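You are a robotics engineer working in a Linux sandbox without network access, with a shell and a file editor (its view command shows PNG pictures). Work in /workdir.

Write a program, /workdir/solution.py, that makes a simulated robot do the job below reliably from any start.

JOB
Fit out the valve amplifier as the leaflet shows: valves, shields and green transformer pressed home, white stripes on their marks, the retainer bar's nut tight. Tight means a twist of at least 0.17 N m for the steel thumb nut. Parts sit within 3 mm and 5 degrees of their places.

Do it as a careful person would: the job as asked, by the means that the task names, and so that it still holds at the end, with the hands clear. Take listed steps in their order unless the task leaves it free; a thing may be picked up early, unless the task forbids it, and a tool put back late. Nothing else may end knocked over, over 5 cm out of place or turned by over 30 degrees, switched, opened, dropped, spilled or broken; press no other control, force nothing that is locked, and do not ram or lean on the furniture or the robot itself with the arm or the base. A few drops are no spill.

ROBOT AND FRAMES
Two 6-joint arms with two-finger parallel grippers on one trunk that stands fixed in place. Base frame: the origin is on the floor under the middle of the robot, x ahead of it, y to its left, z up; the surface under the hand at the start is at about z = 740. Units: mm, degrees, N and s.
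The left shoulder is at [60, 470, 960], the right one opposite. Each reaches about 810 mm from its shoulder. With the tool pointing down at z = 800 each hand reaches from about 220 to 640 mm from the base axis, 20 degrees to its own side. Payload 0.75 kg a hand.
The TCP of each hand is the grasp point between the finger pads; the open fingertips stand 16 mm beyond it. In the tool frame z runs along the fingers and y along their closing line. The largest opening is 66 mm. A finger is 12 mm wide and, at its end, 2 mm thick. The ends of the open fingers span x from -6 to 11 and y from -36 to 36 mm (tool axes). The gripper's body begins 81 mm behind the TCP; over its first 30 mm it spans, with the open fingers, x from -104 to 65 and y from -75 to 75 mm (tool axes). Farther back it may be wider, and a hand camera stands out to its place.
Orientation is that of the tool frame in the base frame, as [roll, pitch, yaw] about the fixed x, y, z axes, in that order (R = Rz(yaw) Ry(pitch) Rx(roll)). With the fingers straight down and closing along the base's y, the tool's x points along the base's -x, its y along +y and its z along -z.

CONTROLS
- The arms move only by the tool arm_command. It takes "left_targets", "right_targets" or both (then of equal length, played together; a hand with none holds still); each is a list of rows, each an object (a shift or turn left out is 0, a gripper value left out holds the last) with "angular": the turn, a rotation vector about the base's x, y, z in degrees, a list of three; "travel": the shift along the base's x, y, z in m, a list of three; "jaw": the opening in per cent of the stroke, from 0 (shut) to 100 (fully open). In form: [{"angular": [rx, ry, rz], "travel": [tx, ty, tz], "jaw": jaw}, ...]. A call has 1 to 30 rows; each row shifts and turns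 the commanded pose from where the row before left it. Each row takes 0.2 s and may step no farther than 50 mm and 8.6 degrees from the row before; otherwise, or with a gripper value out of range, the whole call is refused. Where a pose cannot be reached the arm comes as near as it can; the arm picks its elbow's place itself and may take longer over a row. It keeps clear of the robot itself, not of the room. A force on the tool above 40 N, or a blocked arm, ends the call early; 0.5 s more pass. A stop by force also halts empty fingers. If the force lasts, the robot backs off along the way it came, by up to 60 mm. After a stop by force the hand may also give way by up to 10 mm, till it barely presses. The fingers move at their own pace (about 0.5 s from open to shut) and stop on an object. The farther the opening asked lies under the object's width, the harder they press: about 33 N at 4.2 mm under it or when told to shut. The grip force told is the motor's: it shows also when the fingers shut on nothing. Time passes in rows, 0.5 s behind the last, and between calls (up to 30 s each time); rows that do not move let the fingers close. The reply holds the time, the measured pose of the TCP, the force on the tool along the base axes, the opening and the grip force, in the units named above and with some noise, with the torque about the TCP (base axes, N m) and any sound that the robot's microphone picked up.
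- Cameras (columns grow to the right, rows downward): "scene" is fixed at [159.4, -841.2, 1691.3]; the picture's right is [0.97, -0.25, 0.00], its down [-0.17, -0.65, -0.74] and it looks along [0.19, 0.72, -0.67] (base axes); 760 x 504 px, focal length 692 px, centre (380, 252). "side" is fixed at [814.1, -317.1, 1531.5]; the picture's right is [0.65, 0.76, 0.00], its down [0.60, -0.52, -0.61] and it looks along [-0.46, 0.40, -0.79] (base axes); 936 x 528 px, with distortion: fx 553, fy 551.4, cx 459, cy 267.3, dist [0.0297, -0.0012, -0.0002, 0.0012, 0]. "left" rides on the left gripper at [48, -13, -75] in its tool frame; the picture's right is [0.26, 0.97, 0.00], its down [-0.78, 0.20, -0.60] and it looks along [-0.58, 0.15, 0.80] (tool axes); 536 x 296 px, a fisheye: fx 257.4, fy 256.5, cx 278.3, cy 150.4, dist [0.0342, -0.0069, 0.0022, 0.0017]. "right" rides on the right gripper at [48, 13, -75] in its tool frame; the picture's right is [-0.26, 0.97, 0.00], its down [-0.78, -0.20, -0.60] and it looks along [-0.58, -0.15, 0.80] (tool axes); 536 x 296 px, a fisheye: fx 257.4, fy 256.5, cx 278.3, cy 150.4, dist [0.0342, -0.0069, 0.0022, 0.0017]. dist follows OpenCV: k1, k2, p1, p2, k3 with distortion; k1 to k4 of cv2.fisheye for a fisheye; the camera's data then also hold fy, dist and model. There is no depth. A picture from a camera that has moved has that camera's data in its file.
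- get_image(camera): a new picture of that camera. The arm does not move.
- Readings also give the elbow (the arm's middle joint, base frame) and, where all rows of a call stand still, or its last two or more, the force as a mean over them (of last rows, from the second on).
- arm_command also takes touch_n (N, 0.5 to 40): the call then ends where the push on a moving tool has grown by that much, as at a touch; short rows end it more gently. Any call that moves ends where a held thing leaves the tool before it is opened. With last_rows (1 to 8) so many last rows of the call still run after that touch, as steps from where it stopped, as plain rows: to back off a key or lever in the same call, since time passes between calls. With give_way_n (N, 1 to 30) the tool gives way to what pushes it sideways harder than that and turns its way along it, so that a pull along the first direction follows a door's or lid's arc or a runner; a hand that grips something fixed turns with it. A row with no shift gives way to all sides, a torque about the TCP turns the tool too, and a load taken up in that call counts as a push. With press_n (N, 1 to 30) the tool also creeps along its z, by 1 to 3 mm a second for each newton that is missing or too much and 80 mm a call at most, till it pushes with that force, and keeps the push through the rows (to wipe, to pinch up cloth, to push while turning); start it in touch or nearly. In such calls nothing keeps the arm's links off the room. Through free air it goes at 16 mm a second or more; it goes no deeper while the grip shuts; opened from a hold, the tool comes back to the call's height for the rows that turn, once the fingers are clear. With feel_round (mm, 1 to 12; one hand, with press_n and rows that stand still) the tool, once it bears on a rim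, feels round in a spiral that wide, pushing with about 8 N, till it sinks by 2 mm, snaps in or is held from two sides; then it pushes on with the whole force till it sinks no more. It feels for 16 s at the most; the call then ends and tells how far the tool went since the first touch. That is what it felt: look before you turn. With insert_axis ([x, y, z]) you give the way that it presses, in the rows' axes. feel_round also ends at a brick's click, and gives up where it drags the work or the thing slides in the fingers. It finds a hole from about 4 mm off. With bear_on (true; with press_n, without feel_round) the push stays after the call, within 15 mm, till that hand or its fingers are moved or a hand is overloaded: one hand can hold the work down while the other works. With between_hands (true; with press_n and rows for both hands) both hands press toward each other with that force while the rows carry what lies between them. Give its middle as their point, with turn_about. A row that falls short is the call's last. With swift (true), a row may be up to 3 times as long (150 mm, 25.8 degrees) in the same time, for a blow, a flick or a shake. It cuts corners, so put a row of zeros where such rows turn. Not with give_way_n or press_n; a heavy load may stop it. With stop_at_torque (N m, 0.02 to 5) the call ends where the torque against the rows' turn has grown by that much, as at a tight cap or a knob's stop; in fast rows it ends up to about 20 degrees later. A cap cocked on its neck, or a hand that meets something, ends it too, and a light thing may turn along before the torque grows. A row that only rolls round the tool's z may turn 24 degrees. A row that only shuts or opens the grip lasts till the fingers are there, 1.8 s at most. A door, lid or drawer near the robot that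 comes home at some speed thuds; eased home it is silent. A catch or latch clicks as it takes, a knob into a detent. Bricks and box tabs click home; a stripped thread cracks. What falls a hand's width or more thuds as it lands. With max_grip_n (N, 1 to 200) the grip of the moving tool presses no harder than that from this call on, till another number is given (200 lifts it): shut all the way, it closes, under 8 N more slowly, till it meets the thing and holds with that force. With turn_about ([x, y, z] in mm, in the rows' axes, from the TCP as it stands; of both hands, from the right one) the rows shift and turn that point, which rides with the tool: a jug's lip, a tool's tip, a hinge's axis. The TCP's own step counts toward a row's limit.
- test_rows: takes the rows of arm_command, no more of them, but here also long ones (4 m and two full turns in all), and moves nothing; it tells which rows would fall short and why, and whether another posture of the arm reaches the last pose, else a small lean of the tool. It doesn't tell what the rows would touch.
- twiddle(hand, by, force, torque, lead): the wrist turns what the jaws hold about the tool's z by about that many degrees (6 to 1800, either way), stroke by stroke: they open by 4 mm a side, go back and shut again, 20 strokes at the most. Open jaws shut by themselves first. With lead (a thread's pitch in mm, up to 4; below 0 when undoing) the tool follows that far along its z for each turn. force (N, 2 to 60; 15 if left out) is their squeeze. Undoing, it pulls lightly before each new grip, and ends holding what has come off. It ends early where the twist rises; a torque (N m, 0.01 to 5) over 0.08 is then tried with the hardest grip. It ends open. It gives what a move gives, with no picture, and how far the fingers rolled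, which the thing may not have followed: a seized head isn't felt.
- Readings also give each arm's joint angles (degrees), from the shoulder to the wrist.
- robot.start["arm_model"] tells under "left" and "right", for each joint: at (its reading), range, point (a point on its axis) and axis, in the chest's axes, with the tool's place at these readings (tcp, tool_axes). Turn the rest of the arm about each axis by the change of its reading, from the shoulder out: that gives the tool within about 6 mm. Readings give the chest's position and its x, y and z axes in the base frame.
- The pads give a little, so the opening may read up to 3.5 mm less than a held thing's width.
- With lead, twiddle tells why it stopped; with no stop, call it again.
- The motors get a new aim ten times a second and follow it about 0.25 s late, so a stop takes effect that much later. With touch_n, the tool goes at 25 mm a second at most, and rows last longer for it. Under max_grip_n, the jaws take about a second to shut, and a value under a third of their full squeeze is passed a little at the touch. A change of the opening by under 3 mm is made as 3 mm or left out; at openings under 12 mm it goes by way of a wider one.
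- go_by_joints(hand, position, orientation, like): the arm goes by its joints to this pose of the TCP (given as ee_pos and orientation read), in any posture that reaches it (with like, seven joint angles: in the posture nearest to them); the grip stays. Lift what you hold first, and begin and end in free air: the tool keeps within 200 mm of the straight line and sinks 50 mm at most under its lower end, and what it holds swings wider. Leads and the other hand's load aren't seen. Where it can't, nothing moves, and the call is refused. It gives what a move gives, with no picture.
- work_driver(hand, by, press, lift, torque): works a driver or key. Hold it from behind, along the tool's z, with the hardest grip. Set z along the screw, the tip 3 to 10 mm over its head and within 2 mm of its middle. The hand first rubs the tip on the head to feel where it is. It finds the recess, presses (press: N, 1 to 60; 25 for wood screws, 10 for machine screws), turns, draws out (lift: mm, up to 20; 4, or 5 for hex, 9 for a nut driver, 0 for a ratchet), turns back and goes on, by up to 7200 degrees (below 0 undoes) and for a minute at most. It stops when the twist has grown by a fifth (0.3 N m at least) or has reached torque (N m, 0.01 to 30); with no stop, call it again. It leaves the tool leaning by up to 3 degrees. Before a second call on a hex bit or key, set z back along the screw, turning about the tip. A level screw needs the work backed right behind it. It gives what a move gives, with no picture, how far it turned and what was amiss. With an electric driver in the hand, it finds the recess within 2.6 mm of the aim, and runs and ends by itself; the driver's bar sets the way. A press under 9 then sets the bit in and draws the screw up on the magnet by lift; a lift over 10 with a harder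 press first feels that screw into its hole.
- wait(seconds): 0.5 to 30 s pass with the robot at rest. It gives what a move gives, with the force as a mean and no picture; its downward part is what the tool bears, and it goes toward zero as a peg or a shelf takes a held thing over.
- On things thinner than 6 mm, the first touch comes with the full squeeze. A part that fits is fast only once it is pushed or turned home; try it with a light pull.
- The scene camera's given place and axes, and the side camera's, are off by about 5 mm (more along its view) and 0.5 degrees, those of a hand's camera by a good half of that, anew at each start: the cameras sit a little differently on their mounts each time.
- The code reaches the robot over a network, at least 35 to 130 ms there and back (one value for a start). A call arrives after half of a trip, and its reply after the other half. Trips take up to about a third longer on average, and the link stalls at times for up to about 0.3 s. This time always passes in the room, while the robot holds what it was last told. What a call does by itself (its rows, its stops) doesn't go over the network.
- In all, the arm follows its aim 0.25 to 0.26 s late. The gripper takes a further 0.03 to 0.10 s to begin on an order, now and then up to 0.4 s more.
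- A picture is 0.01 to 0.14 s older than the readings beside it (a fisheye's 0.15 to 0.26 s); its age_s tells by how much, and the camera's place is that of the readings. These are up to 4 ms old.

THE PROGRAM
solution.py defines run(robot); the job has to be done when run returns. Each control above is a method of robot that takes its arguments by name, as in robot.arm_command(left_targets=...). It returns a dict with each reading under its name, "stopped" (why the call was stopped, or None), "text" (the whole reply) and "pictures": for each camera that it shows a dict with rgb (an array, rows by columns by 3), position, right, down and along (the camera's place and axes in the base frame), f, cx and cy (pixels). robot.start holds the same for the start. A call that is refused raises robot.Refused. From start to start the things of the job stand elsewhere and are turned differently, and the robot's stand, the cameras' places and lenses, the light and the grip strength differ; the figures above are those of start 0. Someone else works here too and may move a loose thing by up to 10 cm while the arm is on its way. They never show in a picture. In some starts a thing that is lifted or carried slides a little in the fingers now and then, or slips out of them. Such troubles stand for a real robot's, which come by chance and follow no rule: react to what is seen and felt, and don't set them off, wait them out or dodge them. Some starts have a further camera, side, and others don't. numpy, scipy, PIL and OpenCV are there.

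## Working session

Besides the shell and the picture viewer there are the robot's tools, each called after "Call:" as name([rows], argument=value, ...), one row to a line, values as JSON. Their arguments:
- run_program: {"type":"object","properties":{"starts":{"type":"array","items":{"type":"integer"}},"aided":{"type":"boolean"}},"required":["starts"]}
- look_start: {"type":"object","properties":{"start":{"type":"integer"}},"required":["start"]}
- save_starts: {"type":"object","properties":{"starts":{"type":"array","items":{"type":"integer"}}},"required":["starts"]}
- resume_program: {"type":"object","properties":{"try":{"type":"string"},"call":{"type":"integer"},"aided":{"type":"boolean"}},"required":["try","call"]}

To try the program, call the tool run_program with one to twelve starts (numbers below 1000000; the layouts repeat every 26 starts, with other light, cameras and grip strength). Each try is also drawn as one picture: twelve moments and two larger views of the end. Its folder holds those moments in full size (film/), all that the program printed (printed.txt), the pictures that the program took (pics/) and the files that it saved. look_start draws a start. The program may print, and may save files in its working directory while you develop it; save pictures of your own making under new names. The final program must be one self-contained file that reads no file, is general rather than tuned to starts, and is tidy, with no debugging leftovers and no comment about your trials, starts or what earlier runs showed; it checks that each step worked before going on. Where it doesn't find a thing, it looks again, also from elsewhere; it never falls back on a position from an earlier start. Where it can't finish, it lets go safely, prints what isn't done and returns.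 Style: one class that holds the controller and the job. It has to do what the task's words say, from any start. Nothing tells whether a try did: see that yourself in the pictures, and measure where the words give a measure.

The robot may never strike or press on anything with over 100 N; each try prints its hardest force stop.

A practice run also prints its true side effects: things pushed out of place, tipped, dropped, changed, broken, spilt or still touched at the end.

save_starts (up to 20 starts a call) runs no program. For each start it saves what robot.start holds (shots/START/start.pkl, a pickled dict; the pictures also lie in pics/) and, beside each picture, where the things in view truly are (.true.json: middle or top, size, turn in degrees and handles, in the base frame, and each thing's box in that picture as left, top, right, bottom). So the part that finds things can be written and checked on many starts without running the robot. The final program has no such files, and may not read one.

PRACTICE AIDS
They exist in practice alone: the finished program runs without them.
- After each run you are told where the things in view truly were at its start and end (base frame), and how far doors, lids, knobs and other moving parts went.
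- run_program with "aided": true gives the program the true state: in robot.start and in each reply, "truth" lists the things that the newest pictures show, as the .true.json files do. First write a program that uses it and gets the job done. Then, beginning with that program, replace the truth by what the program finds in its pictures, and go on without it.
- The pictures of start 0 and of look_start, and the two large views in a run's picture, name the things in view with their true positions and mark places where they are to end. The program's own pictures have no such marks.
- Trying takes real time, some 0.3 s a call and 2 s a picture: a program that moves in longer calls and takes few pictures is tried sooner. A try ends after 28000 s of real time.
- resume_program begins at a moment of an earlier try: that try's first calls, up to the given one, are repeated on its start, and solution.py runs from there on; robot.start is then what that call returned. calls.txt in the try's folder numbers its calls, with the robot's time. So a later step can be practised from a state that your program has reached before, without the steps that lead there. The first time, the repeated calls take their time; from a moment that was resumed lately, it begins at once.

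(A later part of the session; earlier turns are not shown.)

```bash
cd /workdir; grep -v "^dump\|settle" runs/047_start36/printed.txt | cut -c1-220 | head -230
```

```text
  #67 read_stripe(0) doubt inf dir 3.2 true (-152.0, 0)
  #67 read_stripe(0) doubt inf dir -3.9 true (-12.0, 0)
  #67 read_stripe(0) doubt 6.1 dir -158.6 true (-160.0, 0)
  #67 take_stock(0) bar[333.,-294.,750.]1.08 green[453.,-341.,753.]1.09 large[628.,-181.,740.]1.19 large[673.,-252.,739.]1.00 shield[308.,-29.,739.]1.24 shield[367.,-42.,739.]1.14 shield[367.,17.,739.]1.13 small[368.,-92
  #67 next_move(0) ==== large (74.0, 41.0): large at [673.,-252.,739.] right merit -0.9 lean 30 head 44 h 59 aside [412.,-145.,740.] t 83
  #70 confirm(0) v0 score 1.07 moved [-0.5,0.9,1.2] z 740.0 tilt [0.2,0.1]
  #78 confirm(0) v1 score 1.18 moved [-0.6,-0.2,0.7] z 740.8 tilt [0.3,0.3]
  #78 read_stripe(0) doubt 1.6 dir -160.6 true (-160.0, 0)
  #84 inspect(1) v2 share 0.84/0.84 change [0.,-0.1,1.2,0.2,-0.] gap 31.6
  #86 inspect(1) v3 share 0.60/0.60 change [0.3,-0.8,0.6,0.1,-0.1] gap 31.6
  #91 touch_down(4) [1.9,-0.1,11.8]
  #94 advance(27) state vaam:822/-13
  #94 next_move(0) ==== large (74.0, 41.0): large at [628.,-181.,740.] right merit -2.1 lean 45 head 64 h 44 aside None t 147
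  #97 confirm(0) v0 score 0.91 moved [1.1,0.4,-0.1] z 740.0 tilt [-0.1,-0.]
  #105 confirm(0) v1 score 0.89 moved [-0.9,-0.6,0.7] z 740.8 tilt [-0.2,-0.1]
  #105 read_stripe(0) doubt inf dir -3.9 true (-12.0, 0)
  #109 inspect(1) v2 share 0.64/0.64 change [-0.1,-0.4,-0.,-0.5,-0.] gap 31.3
  #111 inspect(1) v3 share 0.74/0.74 change [-0.2,-0.3,0.4,0.1,-0.] gap 31.3
  #111 sight_again(0) fit 0.74 share 0.98 n 50 off [-0.1,-0.3,1.5] [0.8,0.4,0.4] | true-est (tool x,y,z) [-1.,-1.3,-1.4] tilt 12 est [6.6,9.3]
  #113 inspect(1) v4 share 0.89/0.89 change [-0.3,-0.,0.1,-0.1,-0.] gap 31.3
  #113 sight_again(0) fit 0.89 share 0.93 n 51 off [0.,-0.4,1.2] [0.9,0.4,0.6] | true-est (tool x,y,z) [-0.4,-1.5,-0.1] tilt 1 est [-1.,-0.6]
  #128 aim_over(9) [5.,-0.5,17.]
  #130 touch_down(2) [4.5,-0.7,20.4]
  #131 seek(1) True [0.5,-2.7,13.]
  #134 touch_down(3) [-0.4,-1.3,22.5]
  advance raised: the large valve did not go into its socket
large valve: the large valve did not go into its socket
  #136 inspect(1) v5 share 0.82/0.58 change [-0.4,-0.1,-0.1,-0.2,0.] gap 31.3
  #138 inspect(1) v0 share 0.84/0.84 change [-0.1,0.1,-0.3,-0.5,0.] gap 31.3
  sight_again raised: the amplifier is not where it was
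  advance raised: the amplifier is not where it was
large valve: the amplifier is not where it was
  #140 inspect(1) v1 share 0.84/0.84 change [-0.1,0.,0.6,0.3,-0.] gap 31.3
  #178 confirm(0) v15 score 1.15 moved [-0.8,0.5,0.1] z 739.9 tilt [0.1,0.1]
  #178 confirm(0) v9 score 1.25 moved [-0.6,0.7,0.2] z 738.9 tilt [0.2,-0.1]
  #178 confirm(0) v15 score 1.18 moved [-0.4,0.7,0.4] z 739.7 tilt [0.,-0.1]
  #178 confirm(0) v9 score 1.17 moved [-1.,0.4,0.8] z 739.4 tilt [0.5,0.1]
  #178 confirm(0) v15 score 1.19 moved [0.1,0.4,-0.2] z 740.4 tilt [-0.,-0.]
  #178 confirm(0) v12 score 0.89 moved [-0.1,0.4,0.8] z 739.7 tilt [0.1,-0.1]
  #178 look_again(38) bar[333.,-294.,750.]1.08 green[453.,-341.,753.]1.09 large[613.,-62.,860.]0.89 large[413.,-145.,740.]1.15 shield[307.,-28.,739.]1.25 shield[367.,-42.,740.]1.18 shield[366.,17.,739.]1.17 small[368.,-9
  #180 inspect(1) v16 share 0.54/0.51 change [-0.3,-0.6,0.2,-0.,-0.] gap 31.3
  #185 touch_down(4) [1.3,3.9,12.9]
  #188 advance(48) state vaam:822/-9
  #188 next_move(0) ==== large (74.0, 41.0): large at [553.,-171.,741.] right merit -2.2 lean 50 head -255 h 44 aside None t 289
  #191 confirm(0) v0 score 0.76 moved [1.6,3.7,-0.9] z 740.0 tilt [0.1,0.]
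  #201 confirm(0) v1 score 0.80 moved [-0.1,-0.5,0.8] z 740.8 tilt [0.,-0.1]
  #201 read_stripe(0) doubt inf dir 0.0 true (-12.0, 0)
  #206 inspect(1) v2 share 0.69/0.69 change [-0.,-2.,-0.4,-0.8,-0.] gap 31.3
  #208 inspect(1) v3 share 0.72/0.72 change [-0.5,-0.4,-0.7,-0.6,-0.] gap 31.3
  #208 sight_again(0) fit 0.72 share 0.89 n 56 off [-0.6,-1.5,0.3] [0.6,0.1,0.6] | true-est (tool x,y,z) [-0.5,-1.,-0.5] tilt 12 est [8.9,7.6]
  #210 inspect(1) v4 share 0.83/0.83 change [-0.5,-0.7,-0.7,-1.,0.] gap 31.3
  #210 sight_again(0) fit 0.83 share 0.89 n 58 off [-0.2,-1.8,-0.] [0.9,0.1,1.] | true-est (tool x,y,z) [-0.9,-1.,-0.6] tilt 3 est [-2.,-1.9]
  #223 aim_over(7) [6.9,4.6,60.1]
  #226 touch_down(3) [-1.2,-4.,44.6]
  #233 seek(7) False [4.4,-2.7,42.7]
  advance raised: the large valve did not go into its socket
large valve: the large valve did not go into its socket
  #235 inspect(1) v5 share 0.72/0.69 change [-0.5,-0.2,-0.2,-0.9,-0.] gap 31.3
  #237 inspect(1) v0 share 0.69/0.53 change [-0.2,-0.8,-0.3,-0.9,-0.] gap 31.3
  #237 sight_again(0) fit 0.53 share 0.94 n 79 off [0.8,0.3,0.2] [0.9,0.1,1.] | true-est (tool x,y,z) [-0.3,-0.9,-1.8] tilt 12 est [1.6,12.8]
  #239 inspect(1) v1 share 0.53/0.42 change [-0.1,-0.9,-0.8,-0.8,-0.] gap 31.3
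  #239 sight_again(0) fit 0.42 share 0.79 n 113 off [0.2,-0.1,0.9] [-0.1,0.3,0.1] | true-est (tool x,y,z) [-0.1,-0.7,-0.5] tilt 1 est [0.1,-0.9]
  #243 aim_over(2) [1.8,0.4,7.5]
  #246 touch_down(3) [0.3,0.4,-2.2]
  #249 touch_down(3) [0.6,0.1,2.]
  #250 inspect(1) v2 share 0.42/0.67 change [-0.1,-0.5,-0.8,-0.6,-0.] gap 31.3
  #250 read_stripe(0) doubt inf dir -32.2 true (-46.0, 1)
  #251 swivel(1) -20.0 turn 47.5 off [-0.8,-0.4,0.4] Tz 0.17
   STOPPED 261 stopped in row 5 (right hand): the force on the tool passed its limit at 40 N (the reading
  lower raised: the right arm was stopped: stopped in row 5 (right hand): the force on the tool passed its limit at 40 N (the readings are from after the stop); the commanded pose is now the measured one
  regrip raised: the right arm was stopped: stopped in row 5 (right hand): the force on the tool passed its limit at 40 N (the readings are from after the stop); the commanded pose is now the measured one
  advance raised: the right arm was stopped: stopped in row 5 (right hand): the force on the tool passed its limit at 40 N (the readings are from after the stop); the commanded pose is now the measured one
large valve: the right arm was stopped: stopped in row 5 (right hand): the force on the tool passed its limit at 40 N (the readings are from after the stop); the commanded pose is now the measured one
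  #262 next_move(0) ==== large (0.0, 41.0): large at [558.,4.,794.] left merit 7.8 lean 40 head -37 h 59 aside None t 415
  #267 sight_again(0) fit 0.67 share 0.92 n 107 off [-0.,0.3,0.3] [-0.2,0.2,-0.1]
  #274 sight_again(0) fit 0.67 share 0.91 n 161 off [-0.2,0.2,0.2] [-0.2,0.2,-0.1]
  #274 read_stripe(0) doubt inf dir -52.2 true (-66.0, 0)
  #278 inspect(1) v2 share 0.67/0.82 change [-0.2,0.2,0.1,-1.6,0.] gap 31.6
  #278 read_stripe(0) doubt inf dir -52.2 true (-66.0, 2)
  #279 swivel(1) 32.0 turn 79.9 off [-1.2,-0.5,0.1] Tz -0.18
  #291 regrip(12) -76 gap 31.6
  #292 swivel(1) 61.6 turn 140.8 off [-0.6,-0.5,0.5] Tz -0.22
  #302 regrip(10) -62 gap 31.3
  #303 inspect(1) v3 share 0.82/0.69 change [0.1,-0.1,0.,-0.7,-0.] gap 31.3
  #303 read_stripe(0) doubt inf dir 40.9 true (28.0, 1)
  #304 swivel(1) 50.1 turn -169.4 off [-0.3,-1.4,0.6] Tz -0.10
  #317 regrip(13) -50 gap 31.6
  #318 inspect(1) v4 share 0.69/0.88 change [0.,-0.5,-0.5,0.5,-0.] gap 31.6
  #318 read_stripe(0) doubt inf dir 90.6 true (76.0, 0)
  #319 inspect(1) v5 share 0.88/0.90 change [0.,-0.5,-0.5,0.5,-0.] gap 31.6
  #319 read_stripe(0) doubt inf dir 90.6 true (76.0, 0)
  #320 inspect(1) v6 share 0.90/0.90 change [0.,-0.5,-0.5,0.5,0.] gap 31.6
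  #320 read_stripe(0) doubt inf dir 90.6 true (76.0, 0)
  #321 inspect(1) v7 share 0.90/0.88 change [0.,-0.5,-0.5,0.5,-0.] gap 31.6
  #321 read_stripe(0) doubt inf dir 90.6 true (76.0, 0)
  #322 inspect(1) v8 share 0.88/0.90 change [0.1,-0.5,-0.5,0.6,-0.] gap 31.6
  #322 read_stripe(0) doubt inf dir 90.6 true (76.0, 0)
  #323 inspect(1) v9 share 0.90/0.85 change [0.,-0.5,-0.5,0.5,0.] gap 31.6
  #323 read_stripe(0) doubt inf dir 90.6 true (76.0, 0)
  advance raised: the stripe of the large valve could not be brought to its mark
large valve: the stripe of the large valve could not be brought to its mark
  #325 inspect(1) v10 share 0.83/0.80 change [0.1,-0.4,0.,0.5,-0.] gap 31.6
  #327 inspect(1) v0 share 0.80/0.82 change [-0.1,0.4,-1.,0.2,0.] gap 31.6
  #327 sight_again(0) fit 0.82 share 0.88 n 57 off [0.5,-0.4,-0.9] [-0.3,0.1,0.] | true-est (tool x,y,z) [1.2,0.6,-1.9] tilt 12 est [10.7,-6.1]
  #329 inspect(1) v1 share 0.73/0.73 change [-0.1,-0.2,-0.7,0.3,0.] gap 31.6
  #329 sight_again(0) fit 0.73 share 0.90 n 147 off [-0.6,0.4,0.3] [-0.4,0.3,-0.3] | true-est (tool x,y,z) [1.3,1.5,-1.3] tilt 0 est [0.1,-0.3]
  #334 aim_over(3) [0.3,-0.1,2.3]
  #336 touch_down(2) [-1.7,-0.1,-1.6]
  #339 touch_down(3) [0.8,-0.7,2.5]
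  #340 inspect(1) v2 share 0.73/0.76 change [-0.1,0.2,-0.6,0.2,0.] gap 31.6
  #340 read_stripe(0) doubt inf dir 132.5 true (118.0, 1)
  #341 inspect(1) v3 share 0.76/0.76 change [-0.1,0.2,-0.6,0.3,0.] gap 31.6
  #341 read_stripe(0) doubt inf dir 132.5 true (118.0, 1)
  #342 swivel(1) -11.3 turn -138.7 off [0.4,0.5,0.5] Tz 0.07
  #351 touch_down(1) [0.7,1.1,-0.6]
  #361 regrip(19) 51 gap 31.3
  #362 inspect(1) v4 share 0.76/0.79 change [-0.,1.,0.3,-0.9,0.] gap 31.3
  #362 read_stripe(0) doubt inf dir 121.2 true (107.0, 0)
  #363 inspect(1) v5 share 0.79/0.76 change [0.,1.,0.3,-0.8,-0.] gap 31.3
  #363 read_stripe(0) doubt inf dir 121.2 true (107.0, 0)
  #364 inspect(1) v6 share 0.76/0.76 change [0.1,1.,0.3,-0.6,-0.] gap 31.3
  #364 read_stripe(0) doubt inf dir 121.2 true (107.0, 0)
  #365 inspect(1) v7 share 0.76/0.76 change [0.1,1.,0.4,-0.7,-0.] gap 31.3
  #365 read_stripe(0) doubt inf dir 121.2 true (107.0, 0)
  #366 inspect(1) v8 share 0.76/0.76 change [0.1,1.,0.4,-0.7,-0.] gap 31.3
  #366 read_stripe(0) doubt inf dir 121.2 true (107.0, 0)
  #367 inspect(1) v9 share 0.76/0.79 change [0.2,1.,0.4,-0.7,-0.1] gap 31.3
  #367 read_stripe(0) doubt inf dir 121.2 true (107.0, 0)
  advance raised: the stripe of the large valve could not be brought to its mark
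large valve: the stripe of the large valve could not be brought to its mark
  #369 inspect(1) v10 share 0.70/0.70 change [0.1,0.9,0.1,-0.7,-0.1] gap 31.3
  #371 inspect(1) v0 share 0.72/0.52 change [0.1,0.7,0.1,-1.2,-0.1] gap 31.3
  #376 touch_down(4) [0.5,-0.7,14.6]
  #379 advance(10) state vaam:822/-9
  #379 next_move(0) ==== green (80.0, -41.0): green at [453.,-341.,753.] right merit 9.7 lean 40 head -19 h 54 aside None t 575
  #384 confirm(0) v0 score 0.78 moved [-2.9,0.5,-0.7] z 751.9 tilt [0.,0.]
  #390 confirm(0) v1 score 1.10 moved [2.6,-1.4,-2.6] z 749.4 tilt [0.1,0.2]
  #390 read_stripe(0) doubt inf dir 3.2 true (-152.0, 0)
  #394 inspect(1) v2 share 0.63/0.47 change [0.2,-0.5,0.4,-0.2,-0.] gap 32.0
  #396 inspect(1) v3 share 0.74/0.77 change [0.2,-0.3,-0.9,0.5,0.] gap 31.6
  #396 sight_again(0) fit 0.77 share 0.93 n 62 off [-0.9,-0.7,0.6] [0.4,-0.2,0.4] | true-est (tool x,y,z) [-0.3,0.3,0.1] tilt 1 est [0.6,-0.6]
  #398 inspect(1) v4 share 0.28/0.72 change [0.1,0.4,-0.5,0.5,-0.] gap 31.6 SLIP [-2.,0.4,4.1]
  #398 sight_again(0) fit 0.72 share 0.90 n 119 off [-0.5,-0.8,0.4] [0.5,-0.,0.4] | true-est (tool x,y,z) [-2.1,-1.6,0.7] tilt 1 est [-2.6,-2.1]
  #406 aim_over(7) [0.9,-0.5,0.3]
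  #408 touch_down(2) [0.2,-0.8,3.7]
  #411 seek(3) True [0.3,0.6,-2.5]
  #415 touch_down(4) [0.8,0.4,0.9]
  #416 inspect(1) v5 share 0.72/0.63 change [0.,0.1,0.2,0.2,-0.] gap 31.6
  #416 read_stripe(0) doubt inf dir 58.1 true (-89.0, 1)
  #417 swivel(1) -36.0 turn 121.7 off [-0.2,-0.3,0.6] Tz 0.17
  #429 regrip(12) 72 gap 31.6
  #430 swivel(1) -15.8 turn 106.3 off [-0.2,0.6,-0.] Tz 0.14
  #442 regrip(12) 20 gap 31.6
  #443 inspect(1) v6 share 0.63/0.89 change [0.2,-0.6,1.5,-0.2,-0.] gap 31.6
  #443 read_stripe(0) doubt 2.6 dir -141.5 true (-140.0, 0)
  #451 regrip(8) -29 gap 31.6
  #452 inspect(1) v7 share 0.89/0.78 change [-0.2,0.1,0.7,-0.6,0.] gap 31.6
  #452 read_stripe(0) doubt 0.9 dir -139.7 true (-140.0, 1)
  #453 swivel(1) 30.0 turn -9.9 off [-0.6,-0.1,1.2] Tz -0.23
  #463 regrip(10) -22 gap 31.6
  #464 swivel(1) 9.9 turn 0.2 off [-0.2,-0.4,-0.1] Tz -0.16
  #465 inspect(1) v8 share 0.78/0.73 change [0.1,-0.3,1.,0.,-0.] gap 31.6
  #465 read_stripe(0) doubt 1.1 dir -99.5 true (-101.0, 1)
  #467 touch_down(2) [0.2,-0.2,2.7]
   HEARD 469 ['heard: snap']
  #469 press(2) True [0.4,-0.,-0.9] turn 0.4 from 0.2
  #474 sight_again(0) fit 0.73 share 0.84 n 170 off [0.3,0.5,-0.3] [0.2,0.1,0.5]
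  #474 read_stripe(0) doubt 1.5 dir -100.3 true (-100.0, 0)
  #474 stripe_miss(2) -0.9 fit 0.94 true -1.0
  #474 advance(95) state vaam:822/-9 grtr:823/-10
  #474 next_move(0) ==== small (26.0, -41.0): small at [390.,-360.,739.] right merit 9.7 lean 25 head -196 h 35 aside None t 711
  #477 confirm(0) v0 score 0.94 moved [0.4,2.9,1.2] z 740.0 tilt [0.,-0.]
  #485 confirm(0) v1 score 0.98 moved [0.5,-0.3,0.8] z 740.7 tilt [0.,0.]
  #489 inspect(1) v2 share 0.37/0.45 change [-0.,-0.4,-0.5,0.1,0.] gap 19.4
  #492 inspect(1) v3 share 0.64/0.64 change [-0.,0.5,-1.,-0.3,0.] gap 19.4
  #492 sight_again(0) fit 0.64 share 0.83 n 120 off [-0.2,-0.3,-0.1] [0.4,-0.2,0.4] | true-est (tool x,y,z) [0.2,-1.3,-1.4] tilt 1 est [-0.,1.2]
  #494 inspect(1) v4 share 0.68/0.68 change [-0.1,0.4,-1.2,-0.2,0.] gap 19.4
  #494 sight_again(0) fit 0.68 share 0.77 n 183 off [-0.,-0.4,-0.3] [0.5,-0.4,0.4] | true-est (tool x,y,z) [-0.1,-0.9,-2.2] tilt 1 est [0.4,0.3]
  #499 aim_over(4) [0.1,0.7,2.2]
  #502 touch_down(3) [-0.9,0.1,0.4]
  #504 touch_down(2) [-0.1,0.2,3.2]
  #506 touch_down(2) [0.6,0.3,2.1]
   HEARD 511 ['heard: snap']
  #511 press(5) True [-0.1,-0.4,-1.8] turn -120.6 from -120.4
  #514 advance(40) state vaam:822/-9 smva:824 grtr:823/-10
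  #514 next_move(0) ==== small (-26.0, -41.0): small at [369.,-204.,740.] right merit 10.4 lean 20 head -269 h 43 aside None t 774
  #517 confirm(0) v0 score 1.17 moved [2.5,0.2,0.2] z 740.0 tilt [-0.,-0.]
  #521 confirm(0) v1 score 1.00 moved [-0.7,-0.3,1.] z 741.0 tilt [-0.,-0.1]
  #524 inspect(1) v2 share 0.70/0.79 change [-0.,-1.,0.1,0.2,-0.] gap 19.4
  #526 inspect(1) v3 share 0.76/0.67 change [-0.1,0.2,-0.9,-0.4,0.] gap 19.4
  #526 sight_again(0) fit 0.67 share 0.94 n 95 off [0.2,0.5,-1.1] [0.6,-0.8,0.5] | true-est (tool x,y,z) [0.8,-0.2,-3.5] tilt 1 est [0.2,1.3]
  #528 inspect(1) v4 share 0.84/0.67 change [-0.1,0.,-1.3,-0.4,0.] gap 19.4
  #528 sight_again(0) fit 0.67 share 0.85 n 167 off [-1.2,-0.3,0.1] [0.3,0.1,0.1] | true-est (tool x,y,z) [-0.7,-0.4,-0.9] tilt 0 est [-0.8,-0.3]
  #535 aim_over(5) [1.5,1.9,6.7]
  #538 touch_down(3) [0.6,1.2,3.8]
  #539 seek(1) True [0.5,-0.,-3.6]
  #541 touch_down(2) [1.,0.3,1.9]
  #543 touch_down(2) [0.1,0.4,1.9]
   HEARD 547 ['heard: snap']
  #547 press(4) True [-0.1,0.2,-1.6] turn -74.8 from -74.6
  #550 advance(36) state vaam:822/-9 smva:824 smva:824 grtr:823/-10
  #550 next_move(0) ==== small (-78.0, -41.0): small at [368.,-92.,740.] right merit 9.8 lean 10 head -89 h 27 aside None t 827
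  #553 confirm(0) v0 score 0.86 moved [-3.,1.4,-0.4] z 740.0 tilt [0.,0.]
  #561 confirm(0) v1 score 0.93 moved [0.5,0.6,1.1] z 741.1 tilt [-0.,0.1]
  #565 inspect(1) v2 share 0.70/0.65 change [0.,-1.6,0.5,0.5,-0.] gap 19.4
  #567 inspect(1) v3 share 0.55/0.65 change [-0.1,0.2,-0.5,-0.2,0.] gap 19.4
  #567 sight_again(0) fit 0.65 share 0.95 n 72 off [-0.7,-0.7,-0.5] [0.2,-0.1,-0.] | true-est (tool x,y,z) [1.7,-1.3,-1.7] tilt 1 est [0.3,0.6]
  #569 inspect(1) v4 share 0.52/0.65 change [-0.1,0.1,-0.6,0.2,0.] gap 19.4
  #569 sight_again(0) fit 0.65 share 0.81 n 128 off [-1.1,-0.5,0.4] [0.6,-0.1,0.1] | true-est (tool x,y,z) [1.4,-0.6,-0.7] tilt 1 est [-0.,-0.1]
  #573 aim_over(1) [0.8,1.7,5.5]
  #575 touch_down(2) [-1.3,0.,0.4]
  #577 touch_down(2) [0.1,0.1,2.4]
  #579 touch_down(2) [-0.2,0.,2.1]
   HEARD 583 ['heard: snap']
  #583 press(4) True [0.,0.1,-1.4] turn 97.8 from 97.8
  #586 advance(36) state vaam:822/-9 smva:824 smva:824 smva:824 grtr:823/-10
  #586 next_move(0) ==== large (74.0, 41.0): large at [413.,-145.,740.] right merit -1.0 lean 15 head 90 h 59 aside [382.,-205.,740.] t 879
  #589 confirm(0) v0 score 0.76 moved [0.9,1.2,0.1] z 739.9 tilt [0.3,-0.]
  #595 confirm(0) v1 score 0.88 moved [-0.2,-0.6,1.1] z 741.0 tilt [-0.1,-0.3]
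  #595 read_stripe(0) doubt 1.9 dir -120.3 true (-119.0, 0)
  #598 inspect(1) v2 share 0.61/0.51 change [0.1,-1.,-0.4,-0.3,-0.1] gap 31.3
  #600 inspect(1) v3 share 0.67/0.67 change [-0.,-0.5,-0.3,-0.4,0.] gap 31.3
  #604 touch_down(3) [1.5,1.4,12.6]
  #607 advance(21) state vaam:822/-9 smva:824 smva:824 smva:824 grtr:823/-10
  #607 next_move(0) ==== large (74.0, 41.0): large at [383.,-204.,741.] right merit -1.0 lean 5 head -37 h 59 aside [392.,-135.,740.] t 918
  #610 confirm(0) v0 score 0.99 moved [-2.5,-0.2,-0.6] z 740.0 tilt [-0.,-0.1]
  #616 confirm(0) v1 score 1.05 moved [0.1,0.,-0.5] z 739.6 tilt [-0.1,-0.1]
  #616 read_stripe(0) doubt 2.8 dir -127.5 true (-128.0, 0)
  #620 inspect(1) v2 share 0.77/0.77 change [-0.,-0.8,0.4,0.3,0.] gap 31.6
  #622 inspect(1) v3 share 0.84/0.84 change [0.,-0.,1.2,0.6,0.] gap 31.6
```

```bash
cd /workdir/dev; export PYTHONPATH=$PYTHONPATH:.; cat tr4.py why.py; sed -n 1,80p feas3.py; grep "^dump" ../runs/047_start36/printed.txt | head -12;  grep -v "^dump\|settle" ../runs/047_start36/printed.txt | cut -c1-220 | tail -n +231
```

```text
from lib import *
F,d=get(glob.glob('/workdir/runs/'+sys.argv[1]+'.pkl')[0]); a,b=int(sys.argv[2]),int(sys.argv[3])
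for n,name,kw,r in d['log']:
    if n>b or n<a: continue
    if name=='get_image':
        T=r.get('truth') or []; print(n,'image',kw,[(t['name'][:7],t['centre'][2],t['tilt']) for t in T if t['centre'][2]>815 and 'ampl' not in t['name']]); continue
    side='left' if 'left_targets' in kw else 'right'; arm=F.arms[side]
    F.take_readings(r); P,A=F.tool_pose(arm); rows=kw.get(arm.side+'_targets',[]); f=lambda v,n=1:' '.join(f'%6.{n}f'%x for x in v)
    print(n,side[0],'%2d'%len(rows),'cmd',f(sum(np.array(x['travel'])*1000 for x in rows)),'| pad',f(P+A@PAD),'| F',f(r[arm.side+'_force']),'Tz %5.2f'%r[side+'_torque'][2],'| tq/k',f(tq_of(F,arm)/STIFFNESS,2),'gap',arm.gap,[l for l in r['text'].split('\n') if 'heard' in l] or '', r['stopped'] or '')
    if len(sys.argv)>4: print(r['text'])
from feas3 import *
def why(F,p,solids=None,n=4):
    solids=F.solids(*F.loose()) if solids is None else solids
    for T in F.tables_of(p,solids):
        arm=T.arm; order=np.argsort(-T.merit,axis=None)[:n]
        for o in order:
            i=np.unravel_index(o,T.merit.shape)
            if T.merit[i]<-50: break
            P,A=T.places[i],T.axes[i]; j,st=F.inverse(arm,P,A); fing=P+F.finger_cloud(2*SHAPES[p.kind].radius+OPENING)@A.T; body=P+F.body@A.T
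            df=[F.distance(fing,[s]).min() for s in solids]; db=[F.distance(body,[s]).min() for s in solids]
            k=np.argmin(db); kb=F.distance(body,[solids[k]]).argmin()
            print(p.kind,arm.side,'merit %.1f'%T.merit[i],'grip',i[0],'lean',LEANS[i[1]],'z',A[:,2].round(2),'y',A[:,1].round(2),'stretch %.0f'%st,'j',j.round(0),'finger %.1f'%min(df),solids[np.argmin(df)][[0,1,6]].round(0),'body %.1f'%min(db),solids[k][[0,1,6]].round(0),F.body[kb].round(0),'room f %.1f b %.1f'%(F.room(fing,solids[:1]).min(),F.room(body,solids[:1]).min()),'clear %.1f'%F.clearance(arm,P,A,2*SHAPES[p.kind].radius+OPENING,solids))
if __name__=='__main__':
    F=world(3); why(F,F.loose('nut')[0]); why(F,max(F.loose('small'),key=lambda p:p.foot[1]))
    F=world(1); why(F,[p for p in F.loose() if F.lies(p)][0])
    F=world(6); why(F,max(F.loose('small'),key=lambda p:p.foot[0])); why(F,max(F.loose('large'),key=lambda p:p.foot[0]))
from lib import *
DIRS={(1,555):65,(4,323):106,(6,611):-10,(6,406):2,(6,394):-51,(14,389):-23,(15,382):38,(17,530):-83,(18,338):150}
def world(s,flip=False):
    F,d=get('/workdir/runs/031_start0/survey.pkl'); F.parts=[]; upgrade(F); F.sightings=[]; F.field[:]=99
    for a in F.arms.values(): a.error[:]=0
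    th=things(s); a=[t for t in th if t['name']=='valve amplifier'][0]
    F.amp=(np.array([*a['centre'][:2],DECK])-spin(2,a['yaw'])@(0,1,0),spin(2,a['yaw'])); F.fixtures=[]
    for t in th:
        k=KIND.get(t['name']); c=np.array(t['centre'],float); z=t['size']
        if k in SHAPES:
            fr=spin(2,t['yaw']-90*(k in STRIPES)) if t['tilt']<45 else spin(2,DIRS[s,int(c[0])]+180*flip)@spin(1,90)
            p=F.new_part(k,c-fr[:,2]*SHAPES[k].height/2,fr,1.); p.doubt=3. if k in STRIPES else np.inf; F.parts.append(p)
        elif k=='rest': F.fixtures.append(np.array([*c[:2],t['yaw'],z[0]/2,z[1]/2,0,TABLE+20]))
        elif t['name']!='valve amplifier': F.fixtures.append(np.array([*c[:2],t['yaw'],z[0]/2,z[1]/2,0,t['foot_top_z'][1]]))
    if not any(t['name']=='valve rack' for t in th) or not any(t['name']=='wooden rest' for t in th):
        sv=[p for p in SURV if sno(p)==s]
        if sv:
            G,d=get(sv[0]); G.parts=[]; G.fixtures=[]; G.find_bench(d['views']); G.find_fixtures(d['views']); dy=wrap(bearing(G.amp[1][:,0])-a['yaw'])
            if not any(t['name']=='valve rack' for t in th):
                for r in G.fixtures: r[:2]+=(F.amp[0]-G.amp[0])[:2]; F.fixtures.append(r)
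        b=F.loose('bar')[0]; F.fixtures.append(np.array([*b.foot[:2], bearing(b.frame[:, 0]), 20.0, 24.0, 0.0, TABLE + 20.0]))
    P=np.array([p.foot for p in F.parts]); F.middle=(P[:,1].min()+P[:,1].max())/2; F.back=P[:,0].max()+45; F.front=237 if P[:,0].min()<310 else 290
    return F
def plot(F,k=1.3):
    im=np.full((int(520*k),int(600*k),3),255,np.uint8)
    px=lambda p:(int((F.middle+300-p[1])*k),int((720-p[0])*k))
    for r in F.solids():
        R=spin(2,r[2])[:2,:2]; pts=np.array([px(r[:2]+R@(np.array([sx*r[3],sy*r[4]])+r[5]*compass(np.array(a))[:2])) for sx,sy,a0 in ((1,1,0),(-1,1,90),(-1,-1,180),(1,-1,270)) for a in np.arange(a0,a0+91.,30)])
        cv2.polylines(im,[pts],True,(0,0,0))
    for p in F.parts:
        cv2.putText(im,p.kind[:2],px(p.foot),0,.45,(200,0,0)); cv2.line(im,px(p.foot),px(p.foot+p.frame[:,2]*56),(0,0,255))
    cv2.line(im,px((F.front,-900)),px((F.front,900)),(0,160,0))
    return im
def simulate(F):
    out=[]; worst=99
    for k,q in F.steps():
        if not F.loose(k): out.append(k+' none'); continue
        for _ in range(8):
            m=F.next_move(k,q); p=m.part
            if m.merit<-50: out.append('STUCK '+p.kind); worst=-99; F.put_at(p,*F.home_pose(k,q)); p.home=p.seat=q; break
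            ax=p.frame.T@m.axes; lean=np.degrees(np.arctan2(np.cross(ax[:, 1], UP) @ ax[:, 2], -ax[2, 2]))
            out.append('%s%s%s%s %.0f/%.0f'%('>' if m.aside else '',p.kind[:2],'_'*int(p.frame[2,2]<.7),m.arm.side[0].upper()+'_'*bool(m.aside and m.aside[1][2,2]<.7),m.merit,lean)); worst=min(worst,m.merit)
            F.put_at(p,*(m.aside or F.home_pose(k,q))); p.moves+=1
            if not m.aside: p.home=p.seat=q; break
    return worst,out
if __name__=='__main__':
  for s in map(int,sys.argv[1:]):
    t0=time.process_time(); F=world(s%100,s>=100); worst,out=simulate(F)
    print(s,'%.0fs yaw%.0f WORST %.1f'%(time.process_time()-t0,bearing(F.amp[1][:,0]),worst),' | '.join(out),flush=True)
dump survey call 67 t 83.1
dump m0 call 67 t 83.1
dump m1 call 94 t 146.9
dump m2 call 136 t 220.3
dump m3 call 140 t 225.7
dump m4 call 188 t 288.6
dump m5 call 235 t 371.8
dump m6 call 262 t 414.9
dump m7 call 325 t 508.4
dump m8 call 369 t 558.5
dump m9 call 379 t 574.8
dump m10 call 474 t 711.4
  #626 touch_down(3) [0.9,0.9,12.6]
  #629 advance(22) state vaam:822/-9 smva:824 smva:824 smva:824 grtr:823/-10
  #629 next_move(0) ==== large (74.0, 41.0): large at [393.,-134.,741.] right merit -1.0 lean 5 head -8 h 59 aside [402.,-205.,740.] t 959
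  #632 confirm(0) v0 score 1.13 moved [0.9,0.6,-0.6] z 740.0 tilt [-0.2,0.]
  #638 confirm(0) v1 score 1.18 moved [-0.3,0.2,1.2] z 741.2 tilt [-0.3,-0.]
  #638 read_stripe(0) doubt 3.4 dir -90.0 true (-90.0, 0)
  #641 inspect(1) v2 share 0.87/0.81 change [0.,-0.2,0.2,-0.2,0.] gap 31.3
  #643 inspect(1) v3 share 0.83/0.78 change [-0.1,-0.7,-0.4,-0.3,0.] gap 31.3
  #648 touch_down(4) [-0.6,-3.,12.2]
  #651 advance(22) state vaam:822/-9 smva:824 smva:824 smva:824 grtr:823/-10
  #651 next_move(0) ==== large (74.0, 41.0): large at [401.,-208.,740.] right merit -3.1 lean 50 head 60 h 59 aside None t 996
  #654 confirm(0) v0 score 0.96 moved [2.5,-0.7,-0.4] z 739.8 tilt [-0.1,-0.3]
  #661 confirm(0) v1 score 0.68 moved [-0.2,-0.1,0.] z 739.8 tilt [-0.1,-0.4]
  #661 read_stripe(0) doubt 0.9 dir -129.5 true (-129.0, 0)
  #664 inspect(1) v2 share 0.67/0.48 change [-0.4,-0.5,0.1,-0.5,0.] gap 31.3
  #666 inspect(1) v3 share 0.40/0.55 change [0.1,0.2,0.8,-0.1,-0.] gap 31.3
  #666 sight_again(0) fit 0.55 share 0.93 n 56 off [-1.4,-1.,3.4] [-0.7,1.2,-0.] | true-est (tool x,y,z) [-0.9,-0.3,-2.2] tilt 23 est [18.9,11.2]
  #668 inspect(1) v4 share 0.28/0.68 change [0.,-0.8,0.3,-0.3,-0.] gap 31.3 SLIP [3.4,-0.6,2.8]
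  #668 sight_again(0) fit 0.68 share 0.92 n 70 off [-1.1,-0.1,1.8] [0.,0.8,-0.4] | true-est (tool x,y,z) [0.6,-0.8,-0.5] tilt 2 est [-1.4,-1.]
  #683 aim_over(9) [3.6,5.9,41.9]
  #685 touch_down(2) [3.5,3.5,45.9]
  #690 seek(5) True [-5.4,-12.5,22.2]
  #693 touch_down(3) [1.6,-6.8,15.5]
  advance raised: the large valve did not go into its socket
large valve: the large valve did not go into its socket
  #695 inspect(1) v5 share 0.46/0.80 change [0.1,0.3,-1.1,0.1,-0.] gap 30.9 SLIP [2.3,0.4,2.]
Traceback (most recent call last):
  File "solution.py", line 2325, in run
    F.work()
    ~~~~~~^^
  File "solution.py", line 2018, in work
    self.advance(*step)
    ~~~~~~~~~~~~^^^^^^^
  File "solution.py", line 2223, in g
    n = getattr(self.robot, 'n', 0); st = before(self, *a, **k) if before else None
                                          ~~~~~~^^^^^^^^^^^^^^^
  File "solution.py", line 2279, in pre
    if sum(F.failures.values()) > Log.cap: raise RuntimeError('cap')
                                           ^^^^^^^^^^^^^^^^^^^^^^^^^
RuntimeError: cap
  #697 inspect(1) v6 share 0.75/0.75 change [0.,0.1,-0.,-0.1,-0.] gap 30.9
  #701 inspect(1) v7 share 0.30/0.52 change [0.1,0.,0.9,-0.4,-0.] gap 30.9 SLIP [8.,0.9,5.1]
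  #707 touch_down(5) [1.,0.8,8.3]
END {('large', (74.0, 41.0)): 4, ('large', (0.0, 41.0)): 3} left [('large', (74.0, 41.0)), ('large', (0.0, 41.0)), ('shield', (26.0, -41.0)), ('shield', (-26.0, -41.0)), ('shield', (-78.0, -41.0)), ('bar', (37.0, 41.0)),
```

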